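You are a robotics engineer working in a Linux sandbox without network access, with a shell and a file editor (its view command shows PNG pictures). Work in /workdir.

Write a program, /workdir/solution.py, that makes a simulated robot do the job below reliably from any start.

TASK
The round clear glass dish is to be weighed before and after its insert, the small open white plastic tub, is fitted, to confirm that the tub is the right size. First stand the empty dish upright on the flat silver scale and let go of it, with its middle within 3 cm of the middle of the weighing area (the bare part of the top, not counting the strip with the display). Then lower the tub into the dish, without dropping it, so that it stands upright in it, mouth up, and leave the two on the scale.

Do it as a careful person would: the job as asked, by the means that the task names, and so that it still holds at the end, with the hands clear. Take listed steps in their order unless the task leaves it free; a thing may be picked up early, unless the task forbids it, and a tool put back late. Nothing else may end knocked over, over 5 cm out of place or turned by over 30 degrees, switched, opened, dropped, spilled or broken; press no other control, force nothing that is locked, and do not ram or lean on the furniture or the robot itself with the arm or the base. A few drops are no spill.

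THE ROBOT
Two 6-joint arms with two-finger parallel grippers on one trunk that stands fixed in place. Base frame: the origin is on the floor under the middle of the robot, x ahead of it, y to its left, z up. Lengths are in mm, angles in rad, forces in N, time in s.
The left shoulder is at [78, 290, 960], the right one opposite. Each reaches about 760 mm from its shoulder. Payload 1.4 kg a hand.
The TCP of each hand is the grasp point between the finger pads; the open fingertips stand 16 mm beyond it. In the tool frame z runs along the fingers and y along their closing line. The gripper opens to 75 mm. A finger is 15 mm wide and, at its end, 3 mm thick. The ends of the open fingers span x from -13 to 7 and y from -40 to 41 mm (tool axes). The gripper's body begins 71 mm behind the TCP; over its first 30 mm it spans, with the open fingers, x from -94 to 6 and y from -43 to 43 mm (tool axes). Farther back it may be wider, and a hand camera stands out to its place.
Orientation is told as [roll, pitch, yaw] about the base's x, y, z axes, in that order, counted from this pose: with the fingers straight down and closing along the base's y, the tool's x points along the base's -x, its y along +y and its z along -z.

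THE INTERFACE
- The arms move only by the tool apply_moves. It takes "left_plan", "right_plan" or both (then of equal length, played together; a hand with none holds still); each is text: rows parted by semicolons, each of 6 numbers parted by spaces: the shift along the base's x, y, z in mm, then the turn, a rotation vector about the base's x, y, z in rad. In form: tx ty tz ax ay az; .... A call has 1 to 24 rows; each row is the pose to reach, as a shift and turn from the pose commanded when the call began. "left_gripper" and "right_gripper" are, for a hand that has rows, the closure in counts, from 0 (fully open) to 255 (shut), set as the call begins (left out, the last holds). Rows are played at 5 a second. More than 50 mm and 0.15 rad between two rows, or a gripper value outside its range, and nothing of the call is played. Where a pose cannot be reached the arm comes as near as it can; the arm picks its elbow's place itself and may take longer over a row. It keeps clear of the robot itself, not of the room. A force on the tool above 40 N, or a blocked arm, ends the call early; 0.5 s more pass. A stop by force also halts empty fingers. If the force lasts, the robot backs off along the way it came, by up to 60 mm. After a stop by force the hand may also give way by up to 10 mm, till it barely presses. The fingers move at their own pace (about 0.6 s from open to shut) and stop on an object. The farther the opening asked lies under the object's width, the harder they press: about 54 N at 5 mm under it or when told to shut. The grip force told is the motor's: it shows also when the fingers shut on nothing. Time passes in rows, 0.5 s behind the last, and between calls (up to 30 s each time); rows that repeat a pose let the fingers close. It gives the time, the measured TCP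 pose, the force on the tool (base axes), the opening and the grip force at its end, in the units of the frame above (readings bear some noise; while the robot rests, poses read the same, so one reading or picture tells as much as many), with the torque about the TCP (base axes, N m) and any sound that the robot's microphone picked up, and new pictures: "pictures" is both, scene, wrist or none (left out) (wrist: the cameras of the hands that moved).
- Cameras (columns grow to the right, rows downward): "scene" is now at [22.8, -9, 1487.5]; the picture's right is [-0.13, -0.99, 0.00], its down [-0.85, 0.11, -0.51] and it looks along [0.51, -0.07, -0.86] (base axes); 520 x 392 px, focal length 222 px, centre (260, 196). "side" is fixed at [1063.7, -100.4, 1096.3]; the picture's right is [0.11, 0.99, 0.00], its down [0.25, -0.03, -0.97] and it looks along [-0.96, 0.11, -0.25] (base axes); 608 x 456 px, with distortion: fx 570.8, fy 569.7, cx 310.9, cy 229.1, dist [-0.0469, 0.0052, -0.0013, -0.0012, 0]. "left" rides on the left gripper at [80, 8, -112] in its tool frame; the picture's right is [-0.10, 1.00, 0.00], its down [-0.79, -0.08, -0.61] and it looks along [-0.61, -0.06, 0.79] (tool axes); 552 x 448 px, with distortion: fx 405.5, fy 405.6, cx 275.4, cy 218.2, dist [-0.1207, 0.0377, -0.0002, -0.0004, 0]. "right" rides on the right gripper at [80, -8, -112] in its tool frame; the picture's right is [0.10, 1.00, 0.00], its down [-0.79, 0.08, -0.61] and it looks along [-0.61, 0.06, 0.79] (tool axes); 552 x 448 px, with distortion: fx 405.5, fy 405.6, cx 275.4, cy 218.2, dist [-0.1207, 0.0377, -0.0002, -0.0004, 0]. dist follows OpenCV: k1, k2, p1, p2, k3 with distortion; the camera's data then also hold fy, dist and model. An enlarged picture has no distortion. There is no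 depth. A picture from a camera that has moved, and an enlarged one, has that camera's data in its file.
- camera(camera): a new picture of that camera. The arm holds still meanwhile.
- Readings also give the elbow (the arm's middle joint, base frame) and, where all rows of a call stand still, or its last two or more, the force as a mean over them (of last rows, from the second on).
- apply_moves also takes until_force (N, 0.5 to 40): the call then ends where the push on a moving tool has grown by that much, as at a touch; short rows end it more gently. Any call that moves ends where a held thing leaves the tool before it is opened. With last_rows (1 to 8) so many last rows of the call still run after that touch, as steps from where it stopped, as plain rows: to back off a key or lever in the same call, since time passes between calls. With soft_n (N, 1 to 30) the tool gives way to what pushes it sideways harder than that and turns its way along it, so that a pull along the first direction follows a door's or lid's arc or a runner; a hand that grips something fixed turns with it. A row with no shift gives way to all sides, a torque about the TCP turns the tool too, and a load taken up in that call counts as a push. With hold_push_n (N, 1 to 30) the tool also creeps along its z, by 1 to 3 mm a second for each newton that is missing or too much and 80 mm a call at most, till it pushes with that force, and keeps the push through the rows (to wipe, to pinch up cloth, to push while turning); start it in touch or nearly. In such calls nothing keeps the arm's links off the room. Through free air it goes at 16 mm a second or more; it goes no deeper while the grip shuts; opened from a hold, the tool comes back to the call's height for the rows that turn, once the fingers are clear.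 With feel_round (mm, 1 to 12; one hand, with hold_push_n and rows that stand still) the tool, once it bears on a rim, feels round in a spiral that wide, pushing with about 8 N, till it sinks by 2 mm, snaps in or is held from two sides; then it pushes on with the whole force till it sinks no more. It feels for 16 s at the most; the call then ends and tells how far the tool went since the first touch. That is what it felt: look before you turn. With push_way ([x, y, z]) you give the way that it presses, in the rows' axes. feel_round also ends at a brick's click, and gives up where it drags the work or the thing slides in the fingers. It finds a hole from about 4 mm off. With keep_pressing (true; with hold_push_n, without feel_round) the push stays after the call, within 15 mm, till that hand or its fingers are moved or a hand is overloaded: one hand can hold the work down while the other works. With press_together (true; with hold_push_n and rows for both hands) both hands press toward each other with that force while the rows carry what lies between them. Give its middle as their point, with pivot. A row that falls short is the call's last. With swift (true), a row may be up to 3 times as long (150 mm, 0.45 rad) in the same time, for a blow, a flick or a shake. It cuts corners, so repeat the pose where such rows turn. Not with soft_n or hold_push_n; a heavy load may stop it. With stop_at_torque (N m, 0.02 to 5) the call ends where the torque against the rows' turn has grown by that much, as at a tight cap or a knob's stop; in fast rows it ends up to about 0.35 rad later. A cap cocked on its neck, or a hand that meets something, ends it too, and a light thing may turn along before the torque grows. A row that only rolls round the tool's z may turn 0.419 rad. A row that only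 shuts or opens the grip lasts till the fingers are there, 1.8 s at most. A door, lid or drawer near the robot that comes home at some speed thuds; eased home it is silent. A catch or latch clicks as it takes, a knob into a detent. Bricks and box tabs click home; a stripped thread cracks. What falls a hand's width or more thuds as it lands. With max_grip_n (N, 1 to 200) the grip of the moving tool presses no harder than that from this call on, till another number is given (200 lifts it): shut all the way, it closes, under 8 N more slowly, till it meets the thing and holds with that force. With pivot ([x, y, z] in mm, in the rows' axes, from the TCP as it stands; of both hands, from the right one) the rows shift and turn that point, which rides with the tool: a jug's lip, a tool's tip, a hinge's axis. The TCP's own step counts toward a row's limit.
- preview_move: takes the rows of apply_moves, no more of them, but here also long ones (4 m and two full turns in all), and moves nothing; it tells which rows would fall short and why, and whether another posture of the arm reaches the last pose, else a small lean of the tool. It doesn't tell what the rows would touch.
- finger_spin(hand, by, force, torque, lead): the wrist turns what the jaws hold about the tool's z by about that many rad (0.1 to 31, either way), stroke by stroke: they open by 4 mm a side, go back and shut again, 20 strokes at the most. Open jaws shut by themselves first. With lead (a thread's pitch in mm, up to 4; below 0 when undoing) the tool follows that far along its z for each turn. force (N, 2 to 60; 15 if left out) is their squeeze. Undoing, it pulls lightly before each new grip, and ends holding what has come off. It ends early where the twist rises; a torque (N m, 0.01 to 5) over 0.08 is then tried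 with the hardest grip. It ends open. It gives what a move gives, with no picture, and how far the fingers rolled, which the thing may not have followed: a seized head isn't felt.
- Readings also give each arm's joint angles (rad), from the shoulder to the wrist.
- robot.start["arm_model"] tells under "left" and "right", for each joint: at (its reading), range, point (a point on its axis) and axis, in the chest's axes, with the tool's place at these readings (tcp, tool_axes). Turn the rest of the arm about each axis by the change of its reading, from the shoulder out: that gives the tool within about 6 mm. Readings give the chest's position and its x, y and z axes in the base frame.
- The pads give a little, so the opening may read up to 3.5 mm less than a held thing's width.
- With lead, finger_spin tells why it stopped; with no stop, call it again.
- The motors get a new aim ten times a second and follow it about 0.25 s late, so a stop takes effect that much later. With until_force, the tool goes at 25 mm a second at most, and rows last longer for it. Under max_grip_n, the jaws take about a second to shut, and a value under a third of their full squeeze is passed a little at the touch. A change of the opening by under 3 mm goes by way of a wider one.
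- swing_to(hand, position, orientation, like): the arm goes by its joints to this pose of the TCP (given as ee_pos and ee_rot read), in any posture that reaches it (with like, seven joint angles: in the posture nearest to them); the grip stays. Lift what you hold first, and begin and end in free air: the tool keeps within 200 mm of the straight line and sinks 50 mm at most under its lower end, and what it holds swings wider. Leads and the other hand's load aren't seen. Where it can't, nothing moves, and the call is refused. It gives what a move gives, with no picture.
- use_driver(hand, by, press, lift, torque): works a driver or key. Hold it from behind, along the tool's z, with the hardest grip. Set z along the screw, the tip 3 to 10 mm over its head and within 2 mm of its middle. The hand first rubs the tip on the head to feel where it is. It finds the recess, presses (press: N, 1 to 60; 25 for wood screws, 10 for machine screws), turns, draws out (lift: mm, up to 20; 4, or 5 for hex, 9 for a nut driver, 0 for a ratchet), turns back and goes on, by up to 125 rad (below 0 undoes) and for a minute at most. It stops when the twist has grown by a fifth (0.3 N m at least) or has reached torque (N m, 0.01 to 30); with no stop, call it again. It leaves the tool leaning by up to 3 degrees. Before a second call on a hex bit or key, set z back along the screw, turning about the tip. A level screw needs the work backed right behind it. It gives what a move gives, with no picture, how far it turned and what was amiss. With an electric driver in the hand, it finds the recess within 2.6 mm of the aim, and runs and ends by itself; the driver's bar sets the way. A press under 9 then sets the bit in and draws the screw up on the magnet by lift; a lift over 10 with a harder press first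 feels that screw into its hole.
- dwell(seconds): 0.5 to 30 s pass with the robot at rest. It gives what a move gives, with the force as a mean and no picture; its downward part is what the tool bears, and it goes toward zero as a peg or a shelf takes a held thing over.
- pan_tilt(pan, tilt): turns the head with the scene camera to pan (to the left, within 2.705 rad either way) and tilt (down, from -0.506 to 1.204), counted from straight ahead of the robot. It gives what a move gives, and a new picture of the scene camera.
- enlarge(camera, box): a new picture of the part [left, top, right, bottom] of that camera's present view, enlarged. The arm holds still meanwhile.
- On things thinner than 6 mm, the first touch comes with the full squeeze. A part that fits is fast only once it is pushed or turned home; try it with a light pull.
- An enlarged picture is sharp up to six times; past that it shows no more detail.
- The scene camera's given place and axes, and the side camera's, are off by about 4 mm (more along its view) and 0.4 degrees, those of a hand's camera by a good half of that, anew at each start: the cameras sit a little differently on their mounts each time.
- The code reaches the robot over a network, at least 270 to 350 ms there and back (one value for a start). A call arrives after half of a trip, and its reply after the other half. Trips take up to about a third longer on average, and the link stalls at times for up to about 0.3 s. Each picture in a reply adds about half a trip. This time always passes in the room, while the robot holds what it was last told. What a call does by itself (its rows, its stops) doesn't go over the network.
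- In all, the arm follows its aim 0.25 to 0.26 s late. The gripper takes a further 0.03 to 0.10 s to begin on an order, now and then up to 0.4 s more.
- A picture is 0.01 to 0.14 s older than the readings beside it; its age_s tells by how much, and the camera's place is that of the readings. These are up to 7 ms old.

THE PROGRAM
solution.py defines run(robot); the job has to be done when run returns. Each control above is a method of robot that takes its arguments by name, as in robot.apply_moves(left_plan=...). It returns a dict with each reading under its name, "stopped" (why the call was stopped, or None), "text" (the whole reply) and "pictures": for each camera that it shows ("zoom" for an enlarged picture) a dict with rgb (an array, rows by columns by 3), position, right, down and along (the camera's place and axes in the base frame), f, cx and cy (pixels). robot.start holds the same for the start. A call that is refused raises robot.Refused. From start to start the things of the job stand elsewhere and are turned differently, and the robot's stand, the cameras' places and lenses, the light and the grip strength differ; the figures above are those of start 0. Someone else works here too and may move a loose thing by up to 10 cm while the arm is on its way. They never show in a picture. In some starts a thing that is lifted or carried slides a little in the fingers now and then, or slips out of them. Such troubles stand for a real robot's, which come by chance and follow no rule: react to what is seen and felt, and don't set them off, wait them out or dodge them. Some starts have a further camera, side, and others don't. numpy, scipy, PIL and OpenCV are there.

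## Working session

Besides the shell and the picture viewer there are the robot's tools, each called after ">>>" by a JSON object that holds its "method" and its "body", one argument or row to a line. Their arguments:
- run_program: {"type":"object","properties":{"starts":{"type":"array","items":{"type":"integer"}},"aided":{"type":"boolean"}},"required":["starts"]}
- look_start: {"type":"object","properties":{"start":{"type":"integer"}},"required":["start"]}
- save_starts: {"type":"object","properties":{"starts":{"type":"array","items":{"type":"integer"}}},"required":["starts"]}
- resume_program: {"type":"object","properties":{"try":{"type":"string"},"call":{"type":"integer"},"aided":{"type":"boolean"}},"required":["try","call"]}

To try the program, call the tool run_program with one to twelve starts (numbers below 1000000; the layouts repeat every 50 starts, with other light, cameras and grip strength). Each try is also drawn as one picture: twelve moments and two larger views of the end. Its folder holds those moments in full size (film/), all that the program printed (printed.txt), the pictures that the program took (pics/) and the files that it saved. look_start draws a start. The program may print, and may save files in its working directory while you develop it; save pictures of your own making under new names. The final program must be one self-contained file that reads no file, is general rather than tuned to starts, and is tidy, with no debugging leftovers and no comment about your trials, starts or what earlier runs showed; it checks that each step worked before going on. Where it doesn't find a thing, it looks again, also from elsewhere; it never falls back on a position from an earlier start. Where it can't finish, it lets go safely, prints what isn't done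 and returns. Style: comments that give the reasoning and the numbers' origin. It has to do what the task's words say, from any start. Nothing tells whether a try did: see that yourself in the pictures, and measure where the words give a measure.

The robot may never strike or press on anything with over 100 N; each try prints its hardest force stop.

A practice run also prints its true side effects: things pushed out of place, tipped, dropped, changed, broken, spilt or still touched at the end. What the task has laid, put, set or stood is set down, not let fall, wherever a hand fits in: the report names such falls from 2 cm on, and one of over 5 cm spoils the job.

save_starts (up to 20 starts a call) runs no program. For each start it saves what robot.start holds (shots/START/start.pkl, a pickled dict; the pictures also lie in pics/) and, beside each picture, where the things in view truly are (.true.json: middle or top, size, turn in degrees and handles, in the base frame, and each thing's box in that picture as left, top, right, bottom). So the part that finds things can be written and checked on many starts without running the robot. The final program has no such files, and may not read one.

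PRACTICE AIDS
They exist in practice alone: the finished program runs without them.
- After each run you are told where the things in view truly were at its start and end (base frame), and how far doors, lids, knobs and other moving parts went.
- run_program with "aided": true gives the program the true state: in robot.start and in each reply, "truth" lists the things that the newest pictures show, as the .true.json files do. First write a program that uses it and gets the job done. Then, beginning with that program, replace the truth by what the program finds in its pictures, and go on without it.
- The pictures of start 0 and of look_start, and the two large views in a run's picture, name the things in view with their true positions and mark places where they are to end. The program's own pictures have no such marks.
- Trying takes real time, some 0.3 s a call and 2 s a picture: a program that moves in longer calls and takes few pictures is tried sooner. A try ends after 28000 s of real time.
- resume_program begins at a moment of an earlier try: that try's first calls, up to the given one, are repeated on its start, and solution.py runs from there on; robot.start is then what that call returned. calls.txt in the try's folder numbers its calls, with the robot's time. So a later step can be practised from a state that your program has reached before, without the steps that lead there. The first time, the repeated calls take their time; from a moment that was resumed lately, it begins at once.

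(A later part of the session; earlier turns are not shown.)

```bash
cd /workdir && cat wrap.py && cat ed.py && cat o.sh && cat show.py && cat dev.py && ls runs
```

```text
# ======== development wrapper
import pickle as _pk, sys as _sys, traceback as _tb
_L={'pics':[],'fits':[],'calls':[]};_T={};_J=[]
np.set_printoptions(precision=1,suppress=True,linewidth=250)
def _say(*a):
    with open('out.txt','a') as f: print(*a,file=f)
def _tr(n):
    t=_T.get(n); return '' if not t else '%s/%d'%(np.array(t['centre']).astype(int),t['tilt'])
def _where():
    f=_sys._getframe(2);o=[]
    while f:
        if isinstance(f.f_locals.get('self'),(Job,Head)) and f.f_code.co_name[0]!='<' and f.f_code.co_name!='work': o.append(f.f_code.co_name)
        f=f.f_back
    return '<'.join(o[:2])
class _Proxy:
    def __init__(s,r):
        s._r=r;s.start=r.start;s.Refused=r.Refused
        for t in r.start.get('truth') or []: _T[t['name']]=t
    def __getattr__(s,n):
        def call(**k):
            import time;t0=time.time();r=getattr(s._r,n)(**k);r['wall']=(t0,time.time())
            for t in r.get('truth') or []: _T[t['name']]=t
            for c,p in r.get('pictures',{}).items():
                p['id']=len(_L['pics'])
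                _L['pics'].append(dict(p,rgb=cv2.imencode('.png',p['rgb'])[1],cam=c,truth={n:_T.get(n) for n in('rinsing dish','red lidded tub','parts scale')}))
            _L['calls'].append((n,k,{a:b for a,b in r.items() if a not in('pictures','truth')}))
            if r.get('stopped') or 'sound' in r['text'] or 'heard' in r['text']: _say('!!',len(_L['calls']),r.get('stopped'),[l for l in r['text'].split('\n') if not l.startswith(('left','right','chest','head'))])
            return r
        return call
def _patch(c,n):
    def d(g):
        o=getattr(c,n);setattr(c,n,lambda *a,**k:g(o,*a,**k))
    return d
@_patch(View,'__init__')
def _(o,s,p,*a): o(s,p,*a);s.id=p.get('id',-1)
@_patch(Job,'__init__')
def _(o,s,*a): o(s,*a);_J.append(s)
@_patch(Retry,'__init__')
def _(o,s,*a): o(s,*a);_say('!! RETRY',len(_L['calls']),*a)
_D=[0]
def _seen(o,s,shape,pose,*a,**k):
    _D[0]+=1
    try: r=o(s,shape,pose,*a,**k)
    finally: _D[0]-=1
    if _D[0]: return r
    name=getattr(shape,'name','fingers');w=_where();err=None;j=_J[0]
    t=_T.get({'dish':'rinsing dish','tub':'red lidded tub'}.get(name))
    if t and j.scale is not None and 'parts scale' in _T: err=j.scale.inverse().at(r.pose.at(shape.middle))-(np.array(t['centre'])-_T['parts scale']['centre']-[0,0,9.3])
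    if name=='scale': err=np.r_[r.pose.p-pose.p,np.degrees(turn_vector(r.pose.R@pose.R.T))]
    _L['fits'].append(dict(id=s.id,name=name,where=w,fn=o.__name__,args=a,guess=(pose.p,pose.R),pose=(r.pose.p,r.pose.R),cam=(s.camera.p,s.camera.R),open=cv2.imencode('.png',s.open)[1],support=r.support,seen=r.seen,err=err,call=len(_L['calls']),scale=j.scale and (j.scale.p,j.scale.R)))
    if not w.startswith('find_') or (s.focal[0]>1100 and name!='scale'): _say('   p%d'%s.id,w,name,r.pose.p,'lean %.1f sup %.2f seen %.2f'%(r.pose.lean(),r.support,r.seen),'' if err is None else 'err %s'%err,t['tilt'] if t else '')
    return r
_patch(View,'fit')(_seen);_patch(View,'locate')(_seen)
@_patch(Hand,'move')
def _(o,s,t,*a,**k):
    n=len(_L['calls']);r=o(s,t,*a,**k)
    _say('c%d'%len(_L['calls']),s.side[0],_where(),'x%d'%(len(_L['calls'])-n),t.p.round(),'miss',s.pose.p-t.p,'w',s.opening,'F',_L['calls'][-1][2][s.side+'_force'][2],_tr('rinsing dish'),_tr('red lidded tub'));return r
@_patch(Hand,'grip')
def _(o,s,*a,**k):
    r=o(s,*a,**k);_say('c%d'%len(_L['calls']),s.side[0],'GRIP',a,s.opening,_L['calls'][-1][2][s.side+'_grip_force'],_tr('rinsing dish'),_tr('red lidded tub'));return r
@_patch(View,'looks_like')
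def _(o,s,sh,p):
    r=o(s,sh,p);_L.setdefault('colours',[]).append((s.id,sh.name,p.p,r,getattr(s,'last_colours',None)));return r
_run=run
def run(robot):
    try: _run(_Proxy(robot))
    except Exception: _say(_tb.format_exc());raise
    finally: _pk.dump(_L,open('log.pkl','wb'))
class Ed:
    def __init__(s,f='main.py'): s.f=f;s.t=open(f).read()
    def rep(s,a,b):
        assert s.t.count(a)==1,(s.t.count(a),a); s.t=s.t.replace(a,b)
    def span(s,a,b,new):
        assert s.t.count(a)==1,(s.t.count(a),a)
        i=s.t.index(a);j=s.t.index(b,i+1) if b else len(s.t);s.t=s.t[:i]+new+s.t[j:]
    def save(s):
        open(s.f,'w').write(s.t);open('solution.py','w').write(open('main.py').read()+open('wrap.py').read())
cat runs/$1/out.txt | sed 's/\.0\b//g; s/\. / /g; s/  */ /g; s/\[ /[/g; s/<[a-z_]*//' | cut -c1-150
# show.py cols scale run:pic,pic ...   (pictures with the last fit of each shape)
from dev import *
from main import *
import sys
S={'dish':DISH,'tub':TUB,'scale':SCALE};ims=[];z=float(sys.argv[2])
for a in sys.argv[3:]:
    d,ids=a.split(':');L=runlog('runs/'+d)
    for i in map(int,ids.split(',')):
        im=cv2.resize(cv2.imdecode(L['pics'][i]['rgb'],1)[:,:,::-1],None,fx=z,fy=z,interpolation=cv2.INTER_CUBIC if z>1 else cv2.INTER_AREA)
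        F={}
        for f in L['fits']:
            if f['id']==i and f['name'] in S and f['support']>F.get(f['name'],{'support':-1})['support']: F[f['name']]=f
        if not os.environ.get('RAW'):
            for f in F.values(): draw(fitview(L,f),[(S[f['name']],Pose(*f['pose']))],im,z)
        if L['pics'][i]['cam'] in('left','right'): im=im[:int(330*z)][::-1,::-1].copy()
        cv2.putText(im,f'{d}:{i}',(3,14),0,.5,(255,0,0),1);ims.append(im)
mont(ims,'v/a.png',int(sys.argv[1]))
import numpy as np, cv2, json, glob, pickle, os
from mont import mont
def load(png):
    p=json.load(open(png[:-4]+'.json'))
    p={k:(np.array(v) if isinstance(v,list) else v) for k,v in p.items()}
    p['rgb']=cv2.imread(png)[:,:,::-1].copy()
    return p
def truth0(s):
    T={}
    for f in glob.glob(f'shots/{s}/pics/*.true.json'):
        for t in json.load(open(f))['things']: T[t['name']]=t
    return T
def proj(p,X):
    d=(np.array(X,float)-p['position'])@np.array([p['right'],p['down'],p['along']]).T
    return np.stack([p['cx']+p['f']*d[...,0]/d[...,2],p['cy']+p['f']*d[...,1]/d[...,2]],-1)
def draw(v,items,im=None,z=1):
    if im is None: im=cv2.resize(v.rgb[:,:,::-1],None,fx=z,fy=z,interpolation=cv2.INTER_CUBIC).copy()
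    for (sh,po),c in zip(items,[(0,0,255),(0,255,0),(255,0,0),(255,0,255)]*3):
        for q in v.edges(sh,po)[1]: cv2.circle(im,tuple(int(x) for x in np.round(((q+.5)*z-.5)*8)),8,c,-1,cv2.LINE_AA,3)
    return im
def grid(c,h,step):
    ax=[np.arange(-a,a+1e-6,step) if a else np.zeros(1) for a in np.broadcast_to(h,3)]
    return np.stack(np.meshgrid(*ax),-1).reshape(-1,3)+c
np.set_printoptions(precision=1,suppress=True,linewidth=200)
def runlog(d):
    return pickle.load(open(d+'/log.pkl','rb'))
def fitview(L,f):
    import main
    p=dict(L['pics'][f['id']]);p['rgb']=cv2.imdecode(p['rgb'],1)
    v=main.View(p);v.camera=main.Pose(*f['cam']);v.open=cv2.imdecode(f['open'],0);return v
002_start0
002_start3
003_start0
003_start3
003_start7
004_start3
005_start0
005_start1
005_start11
005_start4
005_start7
```

>>> {"method": "run_program", "body": {
  "starts": [6,10,14,15,17,18],
  "aided": true
}}

```text
start 6: the program ran to its end; ended at 151 s after 90 calls; force stops 0; side effects: none; picture: runs/006_start6/film.png
truly, at the start (base frame, mm): rinsing dish middle [394.0, -10.0, 771.0], turned 118.0 degrees; parts scale pan top [438.0, -160.0, 769.0], turned -90.0 degrees; red lidded tub middle [584.0, -58.0, 771.0], turned 139.0 degrees; parts scale tare button middle [334.0, -215.0, 771.0], slid to -0.0 (shut 0.0, open 2.0); parts scale middle [420.0, -160.0, 760.0], turned -90.0 degrees; bottle cap middle [610.0, -300.0, 881.0], turned -90.0 degrees; wad of old tape middle [500.0, 170.0, 775.0]; isopropyl alcohol bottle middle [610.0, -300.0, 818.0], turned -90.0 degrees; upper cabinet drawer middle [484.0, -191.0, 631.0], slid to 0.0 (shut 0.0, open 360.0); white job ticket middle [650.0, -170.0, 752.0], its own corners [[617.0, -122.0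, 752.0], [624.0, -222.0, 752.0], [683.0, -218.0, 752.0], [677.0, -118.0, 752.0]], 100% lying open; blue microfibre cloth middle [620.0, 212.0, 773.0], its own corners [[540.0, 282.0, 773.0], [550.0, 132.0, 773.0], [699.0, 143.0, 773.0], [690.0, 293.0, 773.0]], 100% lying open; desk lamp middle [651.0, -400.0, 979.0], turned -110.0 degrees
truly, at the end (base frame, mm): rinsing dish middle [438.0, -159.0, 789.0], turned 87.0 degrees; parts scale pan top [438.0, -160.0, 769.0], turned -90.0 degrees; red lidded tub middle [441.0, -161.0, 793.0], turned 124.0 degrees; parts scale tare button middle [334.0, -215.0, 771.0], slid to -0.0 (shut 0.0, open 2.0); parts scale middle [420.0, -160.0, 760.0], turned -90.0 degrees; wad of old tape middle [500.0, 170.0, 775.0]; bottle cap middle [610.0, -300.0, 881.0], turned -90.0 degrees; isopropyl alcohol bottle middle [610.0, -300.0, 818.0], turned -90.0 degrees; blue microfibre cloth middle [620.0, 212.0, 773.0], its own corners [[540.0, 282.0, 773.0], [550.0, 132.0, 773.0], [699.0, 143.0, 773.0], [690.0, 293.0, 773.0]], 100% lying open
truly, parts that move: parts scale tare button slides from 0 (shut) to 2 (open) mm: -0 at the start, -0 to -0 on the way, -0 at the end; upper cabinet drawer slides from 0 (shut) to 360 (open) mm: 0 at the start, 0 to 0 on the way, 0 at the end; lower cabinet drawer slides from 0 (shut) to 360 (open) mm: 0 at the start, 0 to 0 on the way, 0 at the end

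start 10: the program ran to its end; ended at 155 s after 91 calls; force stops 0; side effects: none; picture: runs/006_start10/film.png
truly, at the start (base frame, mm): rinsing dish middle [354.0, 25.0, 771.0], turned 76.0 degrees; parts scale pan top [438.0, -160.0, 769.0], turned -90.0 degrees; red lidded tub middle [552.0, 17.0, 771.0], turned 121.0 degrees; parts scale tare button middle [334.0, -215.0, 771.0], slid to -0.0 (shut 0.0, open 2.0); parts scale middle [420.0, -160.0, 760.0], turned -90.0 degrees; wad of old tape middle [500.0, 170.0, 775.0]; bottle cap middle [610.0, -300.0, 881.0], turned -90.0 degrees; blue microfibre cloth middle [620.0, 212.0, 773.0], its own corners [[540.0, 282.0, 773.0], [550.0, 132.0, 773.0], [699.0, 143.0, 773.0], [690.0, 293.0, 773.0]], 100% lying open; isopropyl alcohol bottle middle [610.0, -300.0, 818.0], turned -90.0 degrees; upper cabinet drawer middle [484.0, -191.0, 631.0], slid to 0.0 (shut 0.0, open 360.0); white job ticket middle [650.0, -170.0, 752.0], its own corners [[617.0, -122.0, 752.0], [624.0, -222.0, 752.0], [683.0, -218.0, 752.0], [677.0, -118.0, 752.0]], 100% lying open
truly, at the end (base frame, mm): rinsing dish middle [439.0, -154.0, 789.0], turned 45.0 degrees; parts scale pan top [438.0, -160.0, 769.0], turned -90.0 degrees; red lidded tub middle [441.0, -157.0, 793.0], turned 101.0 degrees; parts scale tare button middle [334.0, -215.0, 771.0], slid to -0.0 (shut 0.0, open 2.0); parts scale middle [420.0, -160.0, 760.0], turned -90.0 degrees; wad of old tape middle [500.0, 170.0, 775.0]; bottle cap middle [610.0, -300.0, 881.0], turned -90.0 degrees; isopropyl alcohol bottle middle [610.0, -300.0, 818.0], turned -90.0 degrees; blue microfibre cloth middle [620.0, 212.0, 773.0], its own corners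 [[540.0, 282.0, 773.0], [550.0, 132.0, 773.0], [699.0, 143.0, 773.0], [690.0, 293.0, 773.0]], 100% lying open
truly, parts that move: parts scale tare button slides from 0 (shut) to 2 (open) mm: -0 at the start, -0 to -0 on the way, -0 at the end; upper cabinet drawer slides from 0 (shut) to 360 (open) mm: 0 at the start, 0 to 0 on the way, 0 at the end; lower cabinet drawer slides from 0 (shut) to 360 (open) mm: 0 at the start, 0 to 0 on the way, 0 at the end

start 14: the program ran to its end; ended at 183 s after 108 calls; force stops 0; side effects: none; picture: runs/006_start14/film.png
truly, at the start (base frame, mm): rinsing dish middle [396.0, 103.0, 771.0], turned 15.0 degrees; parts scale pan top [488.0, -60.0, 769.0], turned -90.0 degrees; red lidded tub middle [572.0, 140.0, 771.0], turned 62.0 degrees; parts scale tare button middle [384.0, -115.0, 771.0], slid to -0.0 (shut 0.0, open 2.0); wad of old tape middle [550.0, 270.0, 775.0]; parts scale middle [470.0, -60.0, 760.0], turned -90.0 degrees; blue microfibre cloth middle [670.0, 312.0, 773.0], its own corners [[590.0, 382.0, 773.0], [600.0, 232.0, 773.0], [749.0, 243.0, 773.0], [740.0, 393.0, 773.0]], 100% lying open; bottle cap middle [660.0, -200.0, 881.0], turned -90.0 degrees; wad of old tape middle [569.0, 539.0, 775.0]
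truly, at the end (base frame, mm): rinsing dish middle [492.0, -54.0, 789.0], turned 3.0 degrees; parts scale pan top [488.0, -60.0, 769.0], turned -90.0 degrees; red lidded tub middle [489.0, -56.0, 793.0], turned 37.0 degrees; parts scale tare button middle [384.0, -115.0, 771.0], slid to -0.0 (shut 0.0, open 2.0); wad of old tape middle [550.0, 270.0, 775.0]; parts scale middle [470.0, -60.0, 760.0], turned -90.0 degrees; bottle cap middle [660.0, -200.0, 881.0], turned -90.0 degrees
truly, parts that move: parts scale tare button slides from 0 (shut) to 2 (open) mm: -0 at the start, -0 to -0 on the way, -0 at the end; upper cabinet drawer slides from 0 (shut) to 360 (open) mm: 0 at the start, 0 to 0 on the way, 0 at the end; lower cabinet drawer slides from 0 (shut) to 360 (open) mm: 0 at the start, 0 to 0 on the way, 0 at the end
the dish isn't where it was

start 15: the program ran to its end; ended at 178 s after 105 calls; force stops 0; side effects: none; picture: runs/006_start15/film.png
truly, at the start (base frame, mm): rinsing dish middle [399.0, 87.0, 771.0], turned 81.0 degrees; parts scale pan top [438.0, -60.0, 769.0], turned -90.0 degrees; red lidded tub middle [555.0, 165.0, 771.0], turned -50.0 degrees; parts scale tare button middle [334.0, -115.0, 771.0], slid to -0.0 (shut 0.0, open 2.0); parts scale middle [420.0, -60.0, 760.0], turned -90.0 degrees; wad of old tape middle [500.0, 270.0, 775.0]; blue microfibre cloth middle [620.0, 312.0, 773.0], its own corners [[540.0, 382.0, 773.0], [550.0, 232.0, 773.0], [699.0, 243.0, 773.0], [690.0, 393.0, 773.0]], 100% lying open; bottle cap middle [610.0, -200.0, 881.0], turned -90.0 degrees; isopropyl alcohol bottle middle [610.0, -200.0, 818.0], turned -90.0 degrees; upper cabinet drawer middle [484.0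, -91.0, 631.0], slid to 0.0 (shut 0.0, open 360.0); white job ticket middle [650.0, -70.0, 752.0], its own corners [[617.0, -22.0, 752.0], [624.0, -122.0, 752.0], [684.0, -118.0, 752.0], [677.0, -18.0, 752.0]], 100% lying open
truly, at the end (base frame, mm): rinsing dish middle [443.0, -58.0, 789.0], turned 57.0 degrees; parts scale pan top [438.0, -60.0, 769.0], turned -90.0 degrees; red lidded tub middle [441.0, -62.0, 793.0], turned -80.0 degrees; parts scale tare button middle [334.0, -115.0, 771.0], slid to -0.0 (shut 0.0, open 2.0); wad of old tape middle [500.0, 270.0, 775.0]; bottle cap middle [610.0, -200.0, 881.0], turned -90.0 degrees; parts scale middle [420.0, -60.0, 760.0], turned -90.0 degrees; isopropyl alcohol bottle middle [610.0, -200.0, 818.0], turned -90.0 degrees; blue microfibre cloth middle [620.0, 312.0, 773.0], its own corners [[540.0, 382.0, 773.0], [550.0, 232.0, 773.0], [699.0, 243.0, 773.0], [690.0, 393.0, 773.0]], 100% lying open
truly, parts that move: parts scale tare button slides from 0 (shut) to 2 (open) mm: -0 at the start, -0 to -0 on the way, -0 at the end; upper cabinet drawer slides from 0 (shut) to 360 (open) mm: 0 at the start, 0 to 0 on the way, 0 at the end; lower cabinet drawer slides from 0 (shut) to 360 (open) mm: 0 at the start, 0 to 0 on the way, 0 at the end
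the dish isn't where it was

start 17: the program ran to its end; ended at 161 s after 93 calls; force stops 0; side effects: none; picture: runs/006_start17/film.png
truly, at the start (base frame, mm): rinsing dish middle [396.0, 72.0, 771.0], turned -45.0 degrees; parts scale pan top [438.0, -110.0, 769.0], turned -90.0 degrees; red lidded tub middle [585.0, 96.0, 771.0], turned 116.0 degrees; parts scale tare button middle [334.0, -165.0, 771.0], slid to -0.0 (shut 0.0, open 2.0); wad of old tape middle [500.0, 220.0, 775.0]; parts scale middle [420.0, -110.0, 760.0], turned -90.0 degrees; blue microfibre cloth middle [620.0, 262.0, 773.0], its own corners [[540.0, 332.0, 773.0], [550.0, 182.0, 773.0], [699.0, 193.0, 773.0], [690.0, 343.0, 773.0]], 100% lying open; wad of old tape middle [519.0, 489.0, 775.0]; bottle cap middle [610.0, -250.0, 881.0], turned -90.0 degrees; upper cabinet drawer middle [484.0, -141.0, 631.0], slid to 0.0 (shut 0.0, open 360.0); isopropyl alcohol bottle middle [610.0, -250.0, 818.0], turned -90.0 degrees
truly, at the end (base frame, mm): rinsing dish middle [442.0, -112.0, 789.0], turned -66.0 degrees; parts scale pan top [438.0, -110.0, 769.0], turned -90.0 degrees; red lidded tub middle [438.0, -113.0, 793.0], turned 83.0 degrees; parts scale tare button middle [334.0, -165.0, 771.0], slid to -0.0 (shut 0.0, open 2.0); wad of old tape middle [500.0, 220.0, 775.0]; parts scale middle [420.0, -110.0, 760.0], turned -90.0 degrees; bottle cap middle [610.0, -250.0, 881.0], turned -90.0 degrees; wad of old tape middle [519.0, 489.0, 775.0]; isopropyl alcohol bottle middle [610.0, -250.0, 818.0], turned -90.0 degrees; blue microfibre cloth middle [620.0, 262.0, 773.0], its own corners [[540.0, 332.0, 773.0], [550.0, 182.0, 773.0], [699.0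, 193.0, 773.0], [690.0, 343.0, 773.0]], 100% lying open
truly, parts that move: parts scale tare button slides from 0 (shut) to 2 (open) mm: -0 at the start, -0 to -0 on the way, -0 at the end; upper cabinet drawer slides from 0 (shut) to 360 (open) mm: 0 at the start, 0 to 0 on the way, 0 at the end; lower cabinet drawer slides from 0 (shut) to 360 (open) mm: 0 at the start, 0 to 0 on the way, 0 at the end

start 18: the program ran to its end; ended at 169 s after 97 calls; force stops 0; side effects: none; picture: runs/006_start18/film.png
truly, at the start (base frame, mm): rinsing dish middle [483.0, 156.0, 771.0], turned 49.0 degrees; parts scale pan top [488.0, -60.0, 769.0], turned -90.0 degrees; red lidded tub middle [619.0, 90.0, 771.0], turned -66.0 degrees; parts scale tare button middle [384.0, -115.0, 771.0], slid to -0.0 (shut 0.0, open 2.0); parts scale middle [470.0, -60.0, 760.0], turned -90.0 degrees; wad of old tape middle [550.0, 270.0, 775.0]; blue microfibre cloth middle [670.0, 312.0, 773.0], its own corners [[590.0, 382.0, 773.0], [600.0, 232.0, 773.0], [749.0, 243.0, 773.0], [740.0, 393.0, 773.0]], 100% lying open; bottle cap middle [660.0, -200.0, 881.0], turned -90.0 degrees; upper cabinet drawer middle [534.0, -91.0, 631.0], slid to 0.0 (shut 0.0, open 360.0); wad of old tape middle [569.0, 539.0, 775.0]; isopropyl alcohol bottle middle [660.0, -200.0, 818.0], turned -90.0 degrees
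truly, at the end (base frame, mm): rinsing dish middle [493.0, -57.0, 789.0], turned 35.0 degrees; parts scale pan top [488.0, -60.0, 769.0], turned -90.0 degrees; red lidded tub middle [491.0, -60.0, 793.0], turned -82.0 degrees; parts scale tare button middle [384.0, -115.0, 771.0], slid to -0.0 (shut 0.0, open 2.0); wad of old tape middle [550.0, 270.0, 775.0]; parts scale middle [470.0, -60.0, 760.0], turned -90.0 degrees; bottle cap middle [660.0, -200.0, 881.0], turned -90.0 degrees; wad of old tape middle [569.0, 539.0, 775.0]
truly, parts that move: parts scale tare button slides from 0 (shut) to 2 (open) mm: -0 at the start, -0 to -0 on the way, -0 at the end; upper cabinet drawer slides from 0 (shut) to 360 (open) mm: 0 at the start, 0 to 0 on the way, 0 at the end; lower cabinet drawer slides from 0 (shut) to 360 (open) mm: 0 at the start, 0 to 0 on the way, 0 at the end; desk lamp switch slides from 0 (shut) to 2 (open) mm: -0 at the start, -0 to -0 on the way, -0 at the end
the tub isn't where it was
```

```bash
cd /workdir && sh o.sh 006_start18; for s in 6 10 14 15 17; do echo == $s; sh o.sh 006_start$s | grep -E '!!|GRIP'; done
```

```text
c1 r survey x1 [260 -330 999.] miss [1 0.5 -0.2] w 75 F -2.4 [483 156 771]/0 [619 90 771]/0
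c2 l survey x1 [260 330 999.] miss [-2.2 -0.3 0.9] w 75 F -1.5 [483 156 771]/0 [619 90 771]/0
 p4 find_vessel tub [627.4 83.9 735.6] lean 0.3 sup 0.98 seen 1.00 err [1.9 2 -1.1] 0
 p5 find_vessel dish [488.9 150.6 738.5] lean 0.1 sup 0.97 seen 1.00 err [-0.9 2.5 0.8] 0
c9 l sight_scale x1 [371 25 925.] miss [0.6 0.5 0.4] w 75 F -0.2 [483 156 771]/0 [619 90 771]/0
 p6 sight_scale fingers [-0.7 2.5 -3 ] lean 0 sup 1.00 seen 1.00 
 p6 sight_scale scale [469.9 -48.9 763.3] lean 3 sup 0.99 seen 0.93 err [-6.4 18.9 8.3 2.9 0.8 -0.8] 
 p6 sight_scale scale [469.9 -48.9 763.3] lean 3 sup 0.99 seen 0.93 err [-0 0 0 0 0 -0.] 
c11 l pick x1 [419 136 865.] miss [-0.6 -0.1 -1.5] w 35 F -0.4 [483 156 771]/0 [619 90 771]/0
 p7 pick dish [490.6 147.6 733.3] lean 0.3 sup 0.94 seen 1.00 err [0.9 -0.7 -4.4] 0
c13 l pick x1 [443 125 820.] miss [-0.5 0 -0.3] w 35 F 0.4 [483 156 771]/0 [619 90 771]/0
 p8 pick dish [490.6 146.5 733.3] lean 0.1 sup 0.93 seen 0.97 err [0.9 -1.7 -4.4] 0
c15 l pick x1 [456 120 798.] miss [-0.2 -1.1 -0.6] w 35 F 0.5 [483 156 771]/0 [619 90 771]/0
 p9 pick dish [490.6 146.7 732.9] lean 0.2 sup 0.94 seen 0.95 err [0.9 -1.5 -4.8] 0
c17 l pick x1 [471 114 769.] miss [-0 -0.2 -0.6] w 35 F 0.4 [483 156 771]/0 [619 90 771]/0
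 p10 pick dish [490.7 145.2 733 ] lean 0.3 sup 0.93 seen 0.90 err [0.9 -3 -4.7] 0
c19 l GRIP (0, 30) 4.3 30.8 [480 157 771]/1 [619 90 771]/0
 p11 check_load dish [487.6 146.4 733.8] lean 0.7 sup 0.93 seen 0.75 err [0.6 -2.9 -3.9] 1
c21 l pick x1 [471 115 781.] miss [-2.3 -0.3 -3.2] w 4.3 F 0.5 [478 158 780]/1 [619 90 771]/0
 p12 check_load dish [484.7 147.4 742.4] lean 0 sup 0.92 seen 0.75 err [0.8 -3.1 -4.3] 1
c23 l bring x1 [468 116 803.] miss [-0.9 0.1 -1.2] w 4.3 F 0.2 [476 158 803]/1 [619 90 771]/0
c24 l bring x1 [468 -92 803.] miss [-1 1.1 -1.4] w 4.3 F -0.7 [486 -56 799]/1 [619 90 771]/0
 p13 check_load dish [492.4 -66.1 764.8] lean 0 sup 0.92 seen 0.75 err [0.3 -2.3 -0.8] 1
 p13 resight_scale scale [475.3 -69.4 756.3] lean 0.3 sup 0.92 seen 0.24 err [-0.9 -1.6 1.3 -0.3 0.2 -0.5] 
c26 l bring x1 [468 -92 794.] miss [-0.5 0.9 -1 ] w 4.3 F -0.1 [486 -56 790]/1 [619 90 771]/0
 p14 check_load dish [492.4 -66.6 756.7] lean 0 sup 0.94 seen 0.75 err [0.2 -2.8 0 ] 1
c28 l bring x1 [468 -92 788.] miss [2.2 -1.4 3.4] w 4.3 F 1.1 [489 -59 789]/0 [619 90 771]/0
 p15 check_load dish [496.8 -68.9 754.3] lean 0 sup 0.93 seen 0.76 err [1.3 -2 -1.4] 0
c30 l GRIP (20,) 19.8 0 [489 -59 789]/0 [619 90 771]/0
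c31 l set_down x1 [470 -93 816.] miss [1 0.7 -4.4] w 19.8 F 1.4 [489 -59 789]/0 [619 90 771]/0
c32 l survey x1 [471 -92 856.] miss [-1.4 0.3 -3.3] w 19.8 F -1.3 [489 -59 789]/0 [619 90 771]/0
c33 l survey x1 [441 -64 930.] miss [1 1.6 -1.3] w 19.8 F 0.9 [489 -59 789]/0 [619 90 771]/0
c34 l survey x1 [260 330 999.] miss [1.3 -0.4 -0.1] w 74.8 F -1.5 [489 -59 789]/0 [619 90 771]/0
 p20 find_vessel tub [627.3 83.9 735.6] lean 0.3 sup 0.98 seen 1.00 err [1.8 2.1 -1.1] 0
 p21 find_vessel dish [494.9 -65.9 756.2] lean 0.1 sup 0.97 seen 1.00 err [-0.4 0.9 0.5] 0
c41 l sight_scale x1 [371 25 925.] miss [-1.5 1 -0.4] w 74.8 F 0.8 [489 -59 789]/0 [619 90 771]/0
 p22 sight_scale fingers [-0.6 2.5 -3.1] lean 0 sup 1.00 seen 1.00 
 p22 sight_scale scale [476.1 -67.7 755.9] lean 0.2 sup 0.99 seen 0.89 err [-0.2 0.2 0.9 0.2 0 -0.1] 
 p22 sight_scale scale [476.1 -67.7 755.9] lean 0.2 sup 0.99 seen 0.89 err [-0 0 0 0 0 -0.] 
c43 l pick x1 [578 131 864.] miss [0.9 0.3 0.6] w 24.7 F 0 [489 -59 789]/0 [619 90 771]/0
 p23 pick tub [624.1 75.7 729.4] lean 0.7 sup 0.97 seen 0.95 err [-1.3 -6 -7.3] 0
c45 l pick x1 [598 115 818.] miss [-0.5 0.8 0.6] w 24.7 F -0.4 [489 -59 789]/0 [540 92 771]/0
 p24 pick tub [626 64 737.8] lean 0.4 sup 0.28 seen 0.93 err [79.4 -20 1.1] 0
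!! RETRY 46 the tub isn't where it was
c47 l survey x1 [598 116 863.] miss [-1 1 -2.5] w 24.7 F -1.9 [489 -59 789]/0 [540 92 771]/0
c48 l survey x1 [559 130 937.] miss [0.2 0.5 0.4] w 24.7 F 0.8 [489 -59 789]/0 [540 92 771]/0
c49 l survey x1 [260 330 999.] miss [-1.3 -0.4 1 ] w 74.7 F -0.1 [489 -59 789]/0 [540 92 771]/0
 p29 find_vessel tub [547 85.9 736.6] lean 0.3 sup 0.99 seen 1.00 err [0.4 1.9 -0 ] 0
 p30 find_vessel dish [494.8 -65.9 756.4] lean 0.1 sup 0.97 seen 1.00 err [-0.5 0.9 0.7] 0
c56 l sight_scale x1 [371 25 925.] miss [-0 0 -0.4] w 74.7 F 0 [489 -59 789]/0 [540 92 771]/0
 p31 sight_scale fingers [-0.6 2.5 -3 ] lean 0 sup 1.00 seen 1.00 
 p31 sight_scale scale [475.7 -67.6 755 ] lean 0.1 sup 0.99 seen 0.92 err [-0.5 0.2 0 0 0.1 0 ] 
 p31 sight_scale scale [475.7 -67.6 755 ] lean 0.1 sup 0.99 seen 0.92 err [-0 0 0 0 0 -0.] 
c58 l pick x1 [502 135 865.] miss [-1.1 1.7 -3.1] w 24.5 F -0.9 [489 -59 789]/0 [540 92 771]/0
 p32 pick tub [545.1 77.9 730 ] lean 0.6 sup 0.99 seen 1.00 err [-1.3 -6.1 -6.7] 0
c60 l pick x1 [523 117 818.] miss [-0.1 0.4 -0.3] w 24.5 F -0.1 [489 -59 789]/0 [540 92 771]/0
 p33 pick tub [545.4 78.1 730.2] lean 0.5 sup 0.99 seen 0.95 err [-1.1 -5.7 -6.5] 0
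c62 l pick x1 [535 112 797.] miss [0 0.5 0.3] w 24.5 F -0.1 [489 -59 789]/0 [540 92 771]/0
 p34 pick tub [545.6 78.2 730.7] lean 0.6 sup 0.99 seen 0.91 err [-1 -5.6 -6 ] 0
c64 l pick x1 [550 105 769.] miss [0.2 0.2 0.4] w 24.5 F 0.9 [489 -59 789]/0 [540 92 771]/0
 p35 pick tub [545.4 77.5 730.8] lean 0.7 sup 0.95 seen 0.82 err [-1.1 -6.3 -5.9] 0
c66 l GRIP (0, 30) 4.8 28.9 [489 -59 789]/0 [538 95 772]/1
 p36 check_load tub [543.9 81.4 731.2] lean 0.5 sup 0.97 seen 0.69 err [-0.8 -5.2 -6.4] 1
c68 l pick x1 [550 106 782.] miss [-0.9 1.1 -2.6] w 4.8 F 0 [489 -59 789]/0 [536 96 781]/1
 p37 check_load tub [542.2 82.4 740.1] lean 0 sup 0.98 seen 0.69 err [-0.5 -5.3 -6.5] 0
c70 l bring x1 [548 107 807.] miss [-1.1 0.4 -0.7] w 4.8 F -1 [489 -59 789]/0 [535 97 807]/1
c71 l bring x1 [537 27 807.] miss [-0 0.8 0.6] w 4.8 F -0.7 [489 -59 789]/0 [521 18 808]/1
 p38 check_load tub [527.1 6.2 768.4] lean 0 sup 0.99 seen 0.69 err [-0.4 -4.2 -5.2] 1
 p38 resight_scale scale [473.1 -70.9 754.2] lean 0.3 sup 0.99 seen 0.12 err [-3.1 -3.1 -0.8 0.1 0.3 0.2] 
 p38 insert_tub dish [494.2 -71.3 751.9] lean 0.8 sup 0.95 seen 0.60 err [-1 -4.2 -3.8] 0
c73 l bring x1 [536 29 841.] miss [0.2 0.2 -2.4] w 4.8 F 1.1 [489 -59 789]/0 [520 18 838]/0
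c74 l bring x1 [506 -50 841.] miss [-0 1.4 2.2] w 4.8 F -2.9 [489 -59 789]/0 [487 -59 841]/0
 p39 check_load tub [493.2 -70.5 803.9] lean 0 sup 0.99 seen 0.69 err [-0.1 -3.6 -2.7] 0
 p39 resight_scale scale [474.2 -72.7 752.8] lean 0.4 sup 0.99 seen 0.19 err [-2.1 -4.8 -2.1 -0.4 0 0.2] 
 p39 insert_tub dish [493.8 -70.4 752.2] lean 0.6 sup 0.90 seen 0.63 err [-1.4 -3.3 -3.4] 0
c77 l bring x2 [506 -48 834.] miss [1 -0.1 0.6] w 4.8 F -0.8 [489 -59 789]/0 [488 -59 833]/0
 p40 check_load tub [493.9 -69.7 795.5] lean 0 sup 0.99 seen 0.69 err [-0.4 -2.9 -3.1] 0
 p40 resight_scale scale [474.6 -72.4 752.5] lean 0.4 sup 0.99 seen 0.20 err [-1.7 -4.6 -2.5 -0.4 0.1 0.3] 
 p40 insert_tub dish [494 -69.9 751.9] lean 0.5 sup 0.90 seen 0.67 err [-1.3 -2.8 -3.8] 0
c81 l bring x3 [506 -48 813.] miss [-0.8 0.7 -0.4] w 4.8 F 0 [489 -59 789]/0 [486 -57 811]/1
 p41 check_load tub [492.1 -68.1 773.3] lean 0 sup 0.96 seen 0.69 err [-0 -3.2 -3.3] 1
 p41 resight_scale scale [474.6 -72 753 ] lean 0.4 sup 0.99 seen 0.21 err [-1.7 -4.1 -2 -0.4 0.1 0.1] 
 p41 insert_tub dish [494.5 -69.7 752.3] lean 0.6 sup 0.90 seen 0.63 err [-0.6 -2.8 -3.3] 0
c83 l bring x1 [507 -48 799.] miss [-1.1 0.3 0.8] w 4.8 F 0 [489 -59 789]/0 [487 -57 797]/1
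 p42 check_load tub [492.6 -68.4 759.7] lean 0 sup 0.96 seen 0.69 err [-0.6 -3.6 -3 ] 1
c85 l bring x1 [507 -48 793.] miss [1 -1.4 4.2] w 4.8 F 0.6 [489 -59 789]/0 [489 -59 795]/0
 p43 check_load tub [495.5 -70.6 757.3] lean 0 sup 0.98 seen 0.69 err [0.1 -3.6 -3.3] 0
c87 l GRIP (9.8,) 9.2 0.1 [493 -57 789]/0 [491 -60 793]/0
c88 l set_down x1 [507 -48 820.] miss [-0.3 0 -4 ] w 9.2 F -1.2 [493 -57 789]/0 [491 -60 793]/0
c89 l survey x1 [506 -48 861.] miss [-0.1 1.1 -5.4] w 9.2 F -0.8 [493 -57 789]/0 [491 -60 793]/0
c90 l survey x1 [475 -23 933.] miss [1.1 -0.1 -0.6] w 9.2 F 1.2 [493 -57 789]/0 [491 -60 793]/0
c91 l survey x1 [260 330 999.] miss [0.8 -0.6 1.7] w 75 F 2.8 [493 -57 789]/0 [491 -60 793]/0
 p48 find_vessel tub [499.8 -67 756.6] lean 0.3 sup 0.98 seen 1.00 err [2.4 0.9 -2.1] 0
 p49 find_vessel dish [498.7 -63.8 755.5] lean 0.2 sup 0.97 seen 1.00 err [-0.5 1.2 -0.2] 0
== 6
c22 r GRIP (0, 30) 4.5 31.6 [398 -9 772]/2 [584 -58 771]/0
c36 r GRIP (20,) 20 0.1 [439 -160 789]/0 [584 -58 771]/0
c59 r GRIP (0, 30) 5.3 31.5 [439 -160 789]/0 [581 -57 772]/1
c80 r GRIP (10.3,) 10.4 0.1 [438 -159 789]/0 [440 -161 793]/0
== 10
c19 r GRIP (0, 30) 3.8 28.1 [358 25 772]/3 [552 17 771]/0
c33 r GRIP (20,) 19.8 0 [438 -159 789]/0 [552 17 771]/0
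c57 r GRIP (0, 30) 5 28.6 [438 -159 789]/0 [547 17 772]/1
c81 r GRIP (10,) 10 0.2 [439 -154 789]/0 [441 -157 793]/0
== 14
!! RETRY 14 the dish isn't where it was
c35 r GRIP (0, 30) 3.7 29.2 [494 93 772]/2 [572 140 771]/0
c50 r GRIP (20,) 19.5 0.2 [488 -60 789]/0 [572 140 771]/0
c72 l GRIP (0, 30) 4.7 29.8 [488 -60 789]/0 [572 143 772]/1
c98 l GRIP (9.7,) 9.4 0.1 [492 -54 789]/0 [489 -56 793]/0
== 15
!! RETRY 14 the dish isn't where it was
c37 l GRIP (0, 30) 3.5 29.4 [469 127 772]/3 [555 165 771]/0
c49 l GRIP (20,) 19.1 0.1 [440 -61 789]/0 [555 165 771]/0
c72 l GRIP (0, 30) 4.9 29.5 [440 -61 789]/0 [556 166 773]/3
c95 l GRIP (10.2,) 10 0.1 [443 -58 789]/0 [441 -62 793]/0
== 17
c20 r GRIP (0, 30) 4.3 32.3 [399 70 771]/1 [585 96 771]/0
c32 r GRIP (20,) 20.1 0.2 [439 -112 789]/0 [585 96 771]/0
c56 l GRIP (0, 30) 4.4 32.6 [439 -112 789]/0 [584 100 772]/1
c83 l GRIP (9.4,) 8.7 0.1 [442 -112 789]/0 [438 -113 793]/0
```

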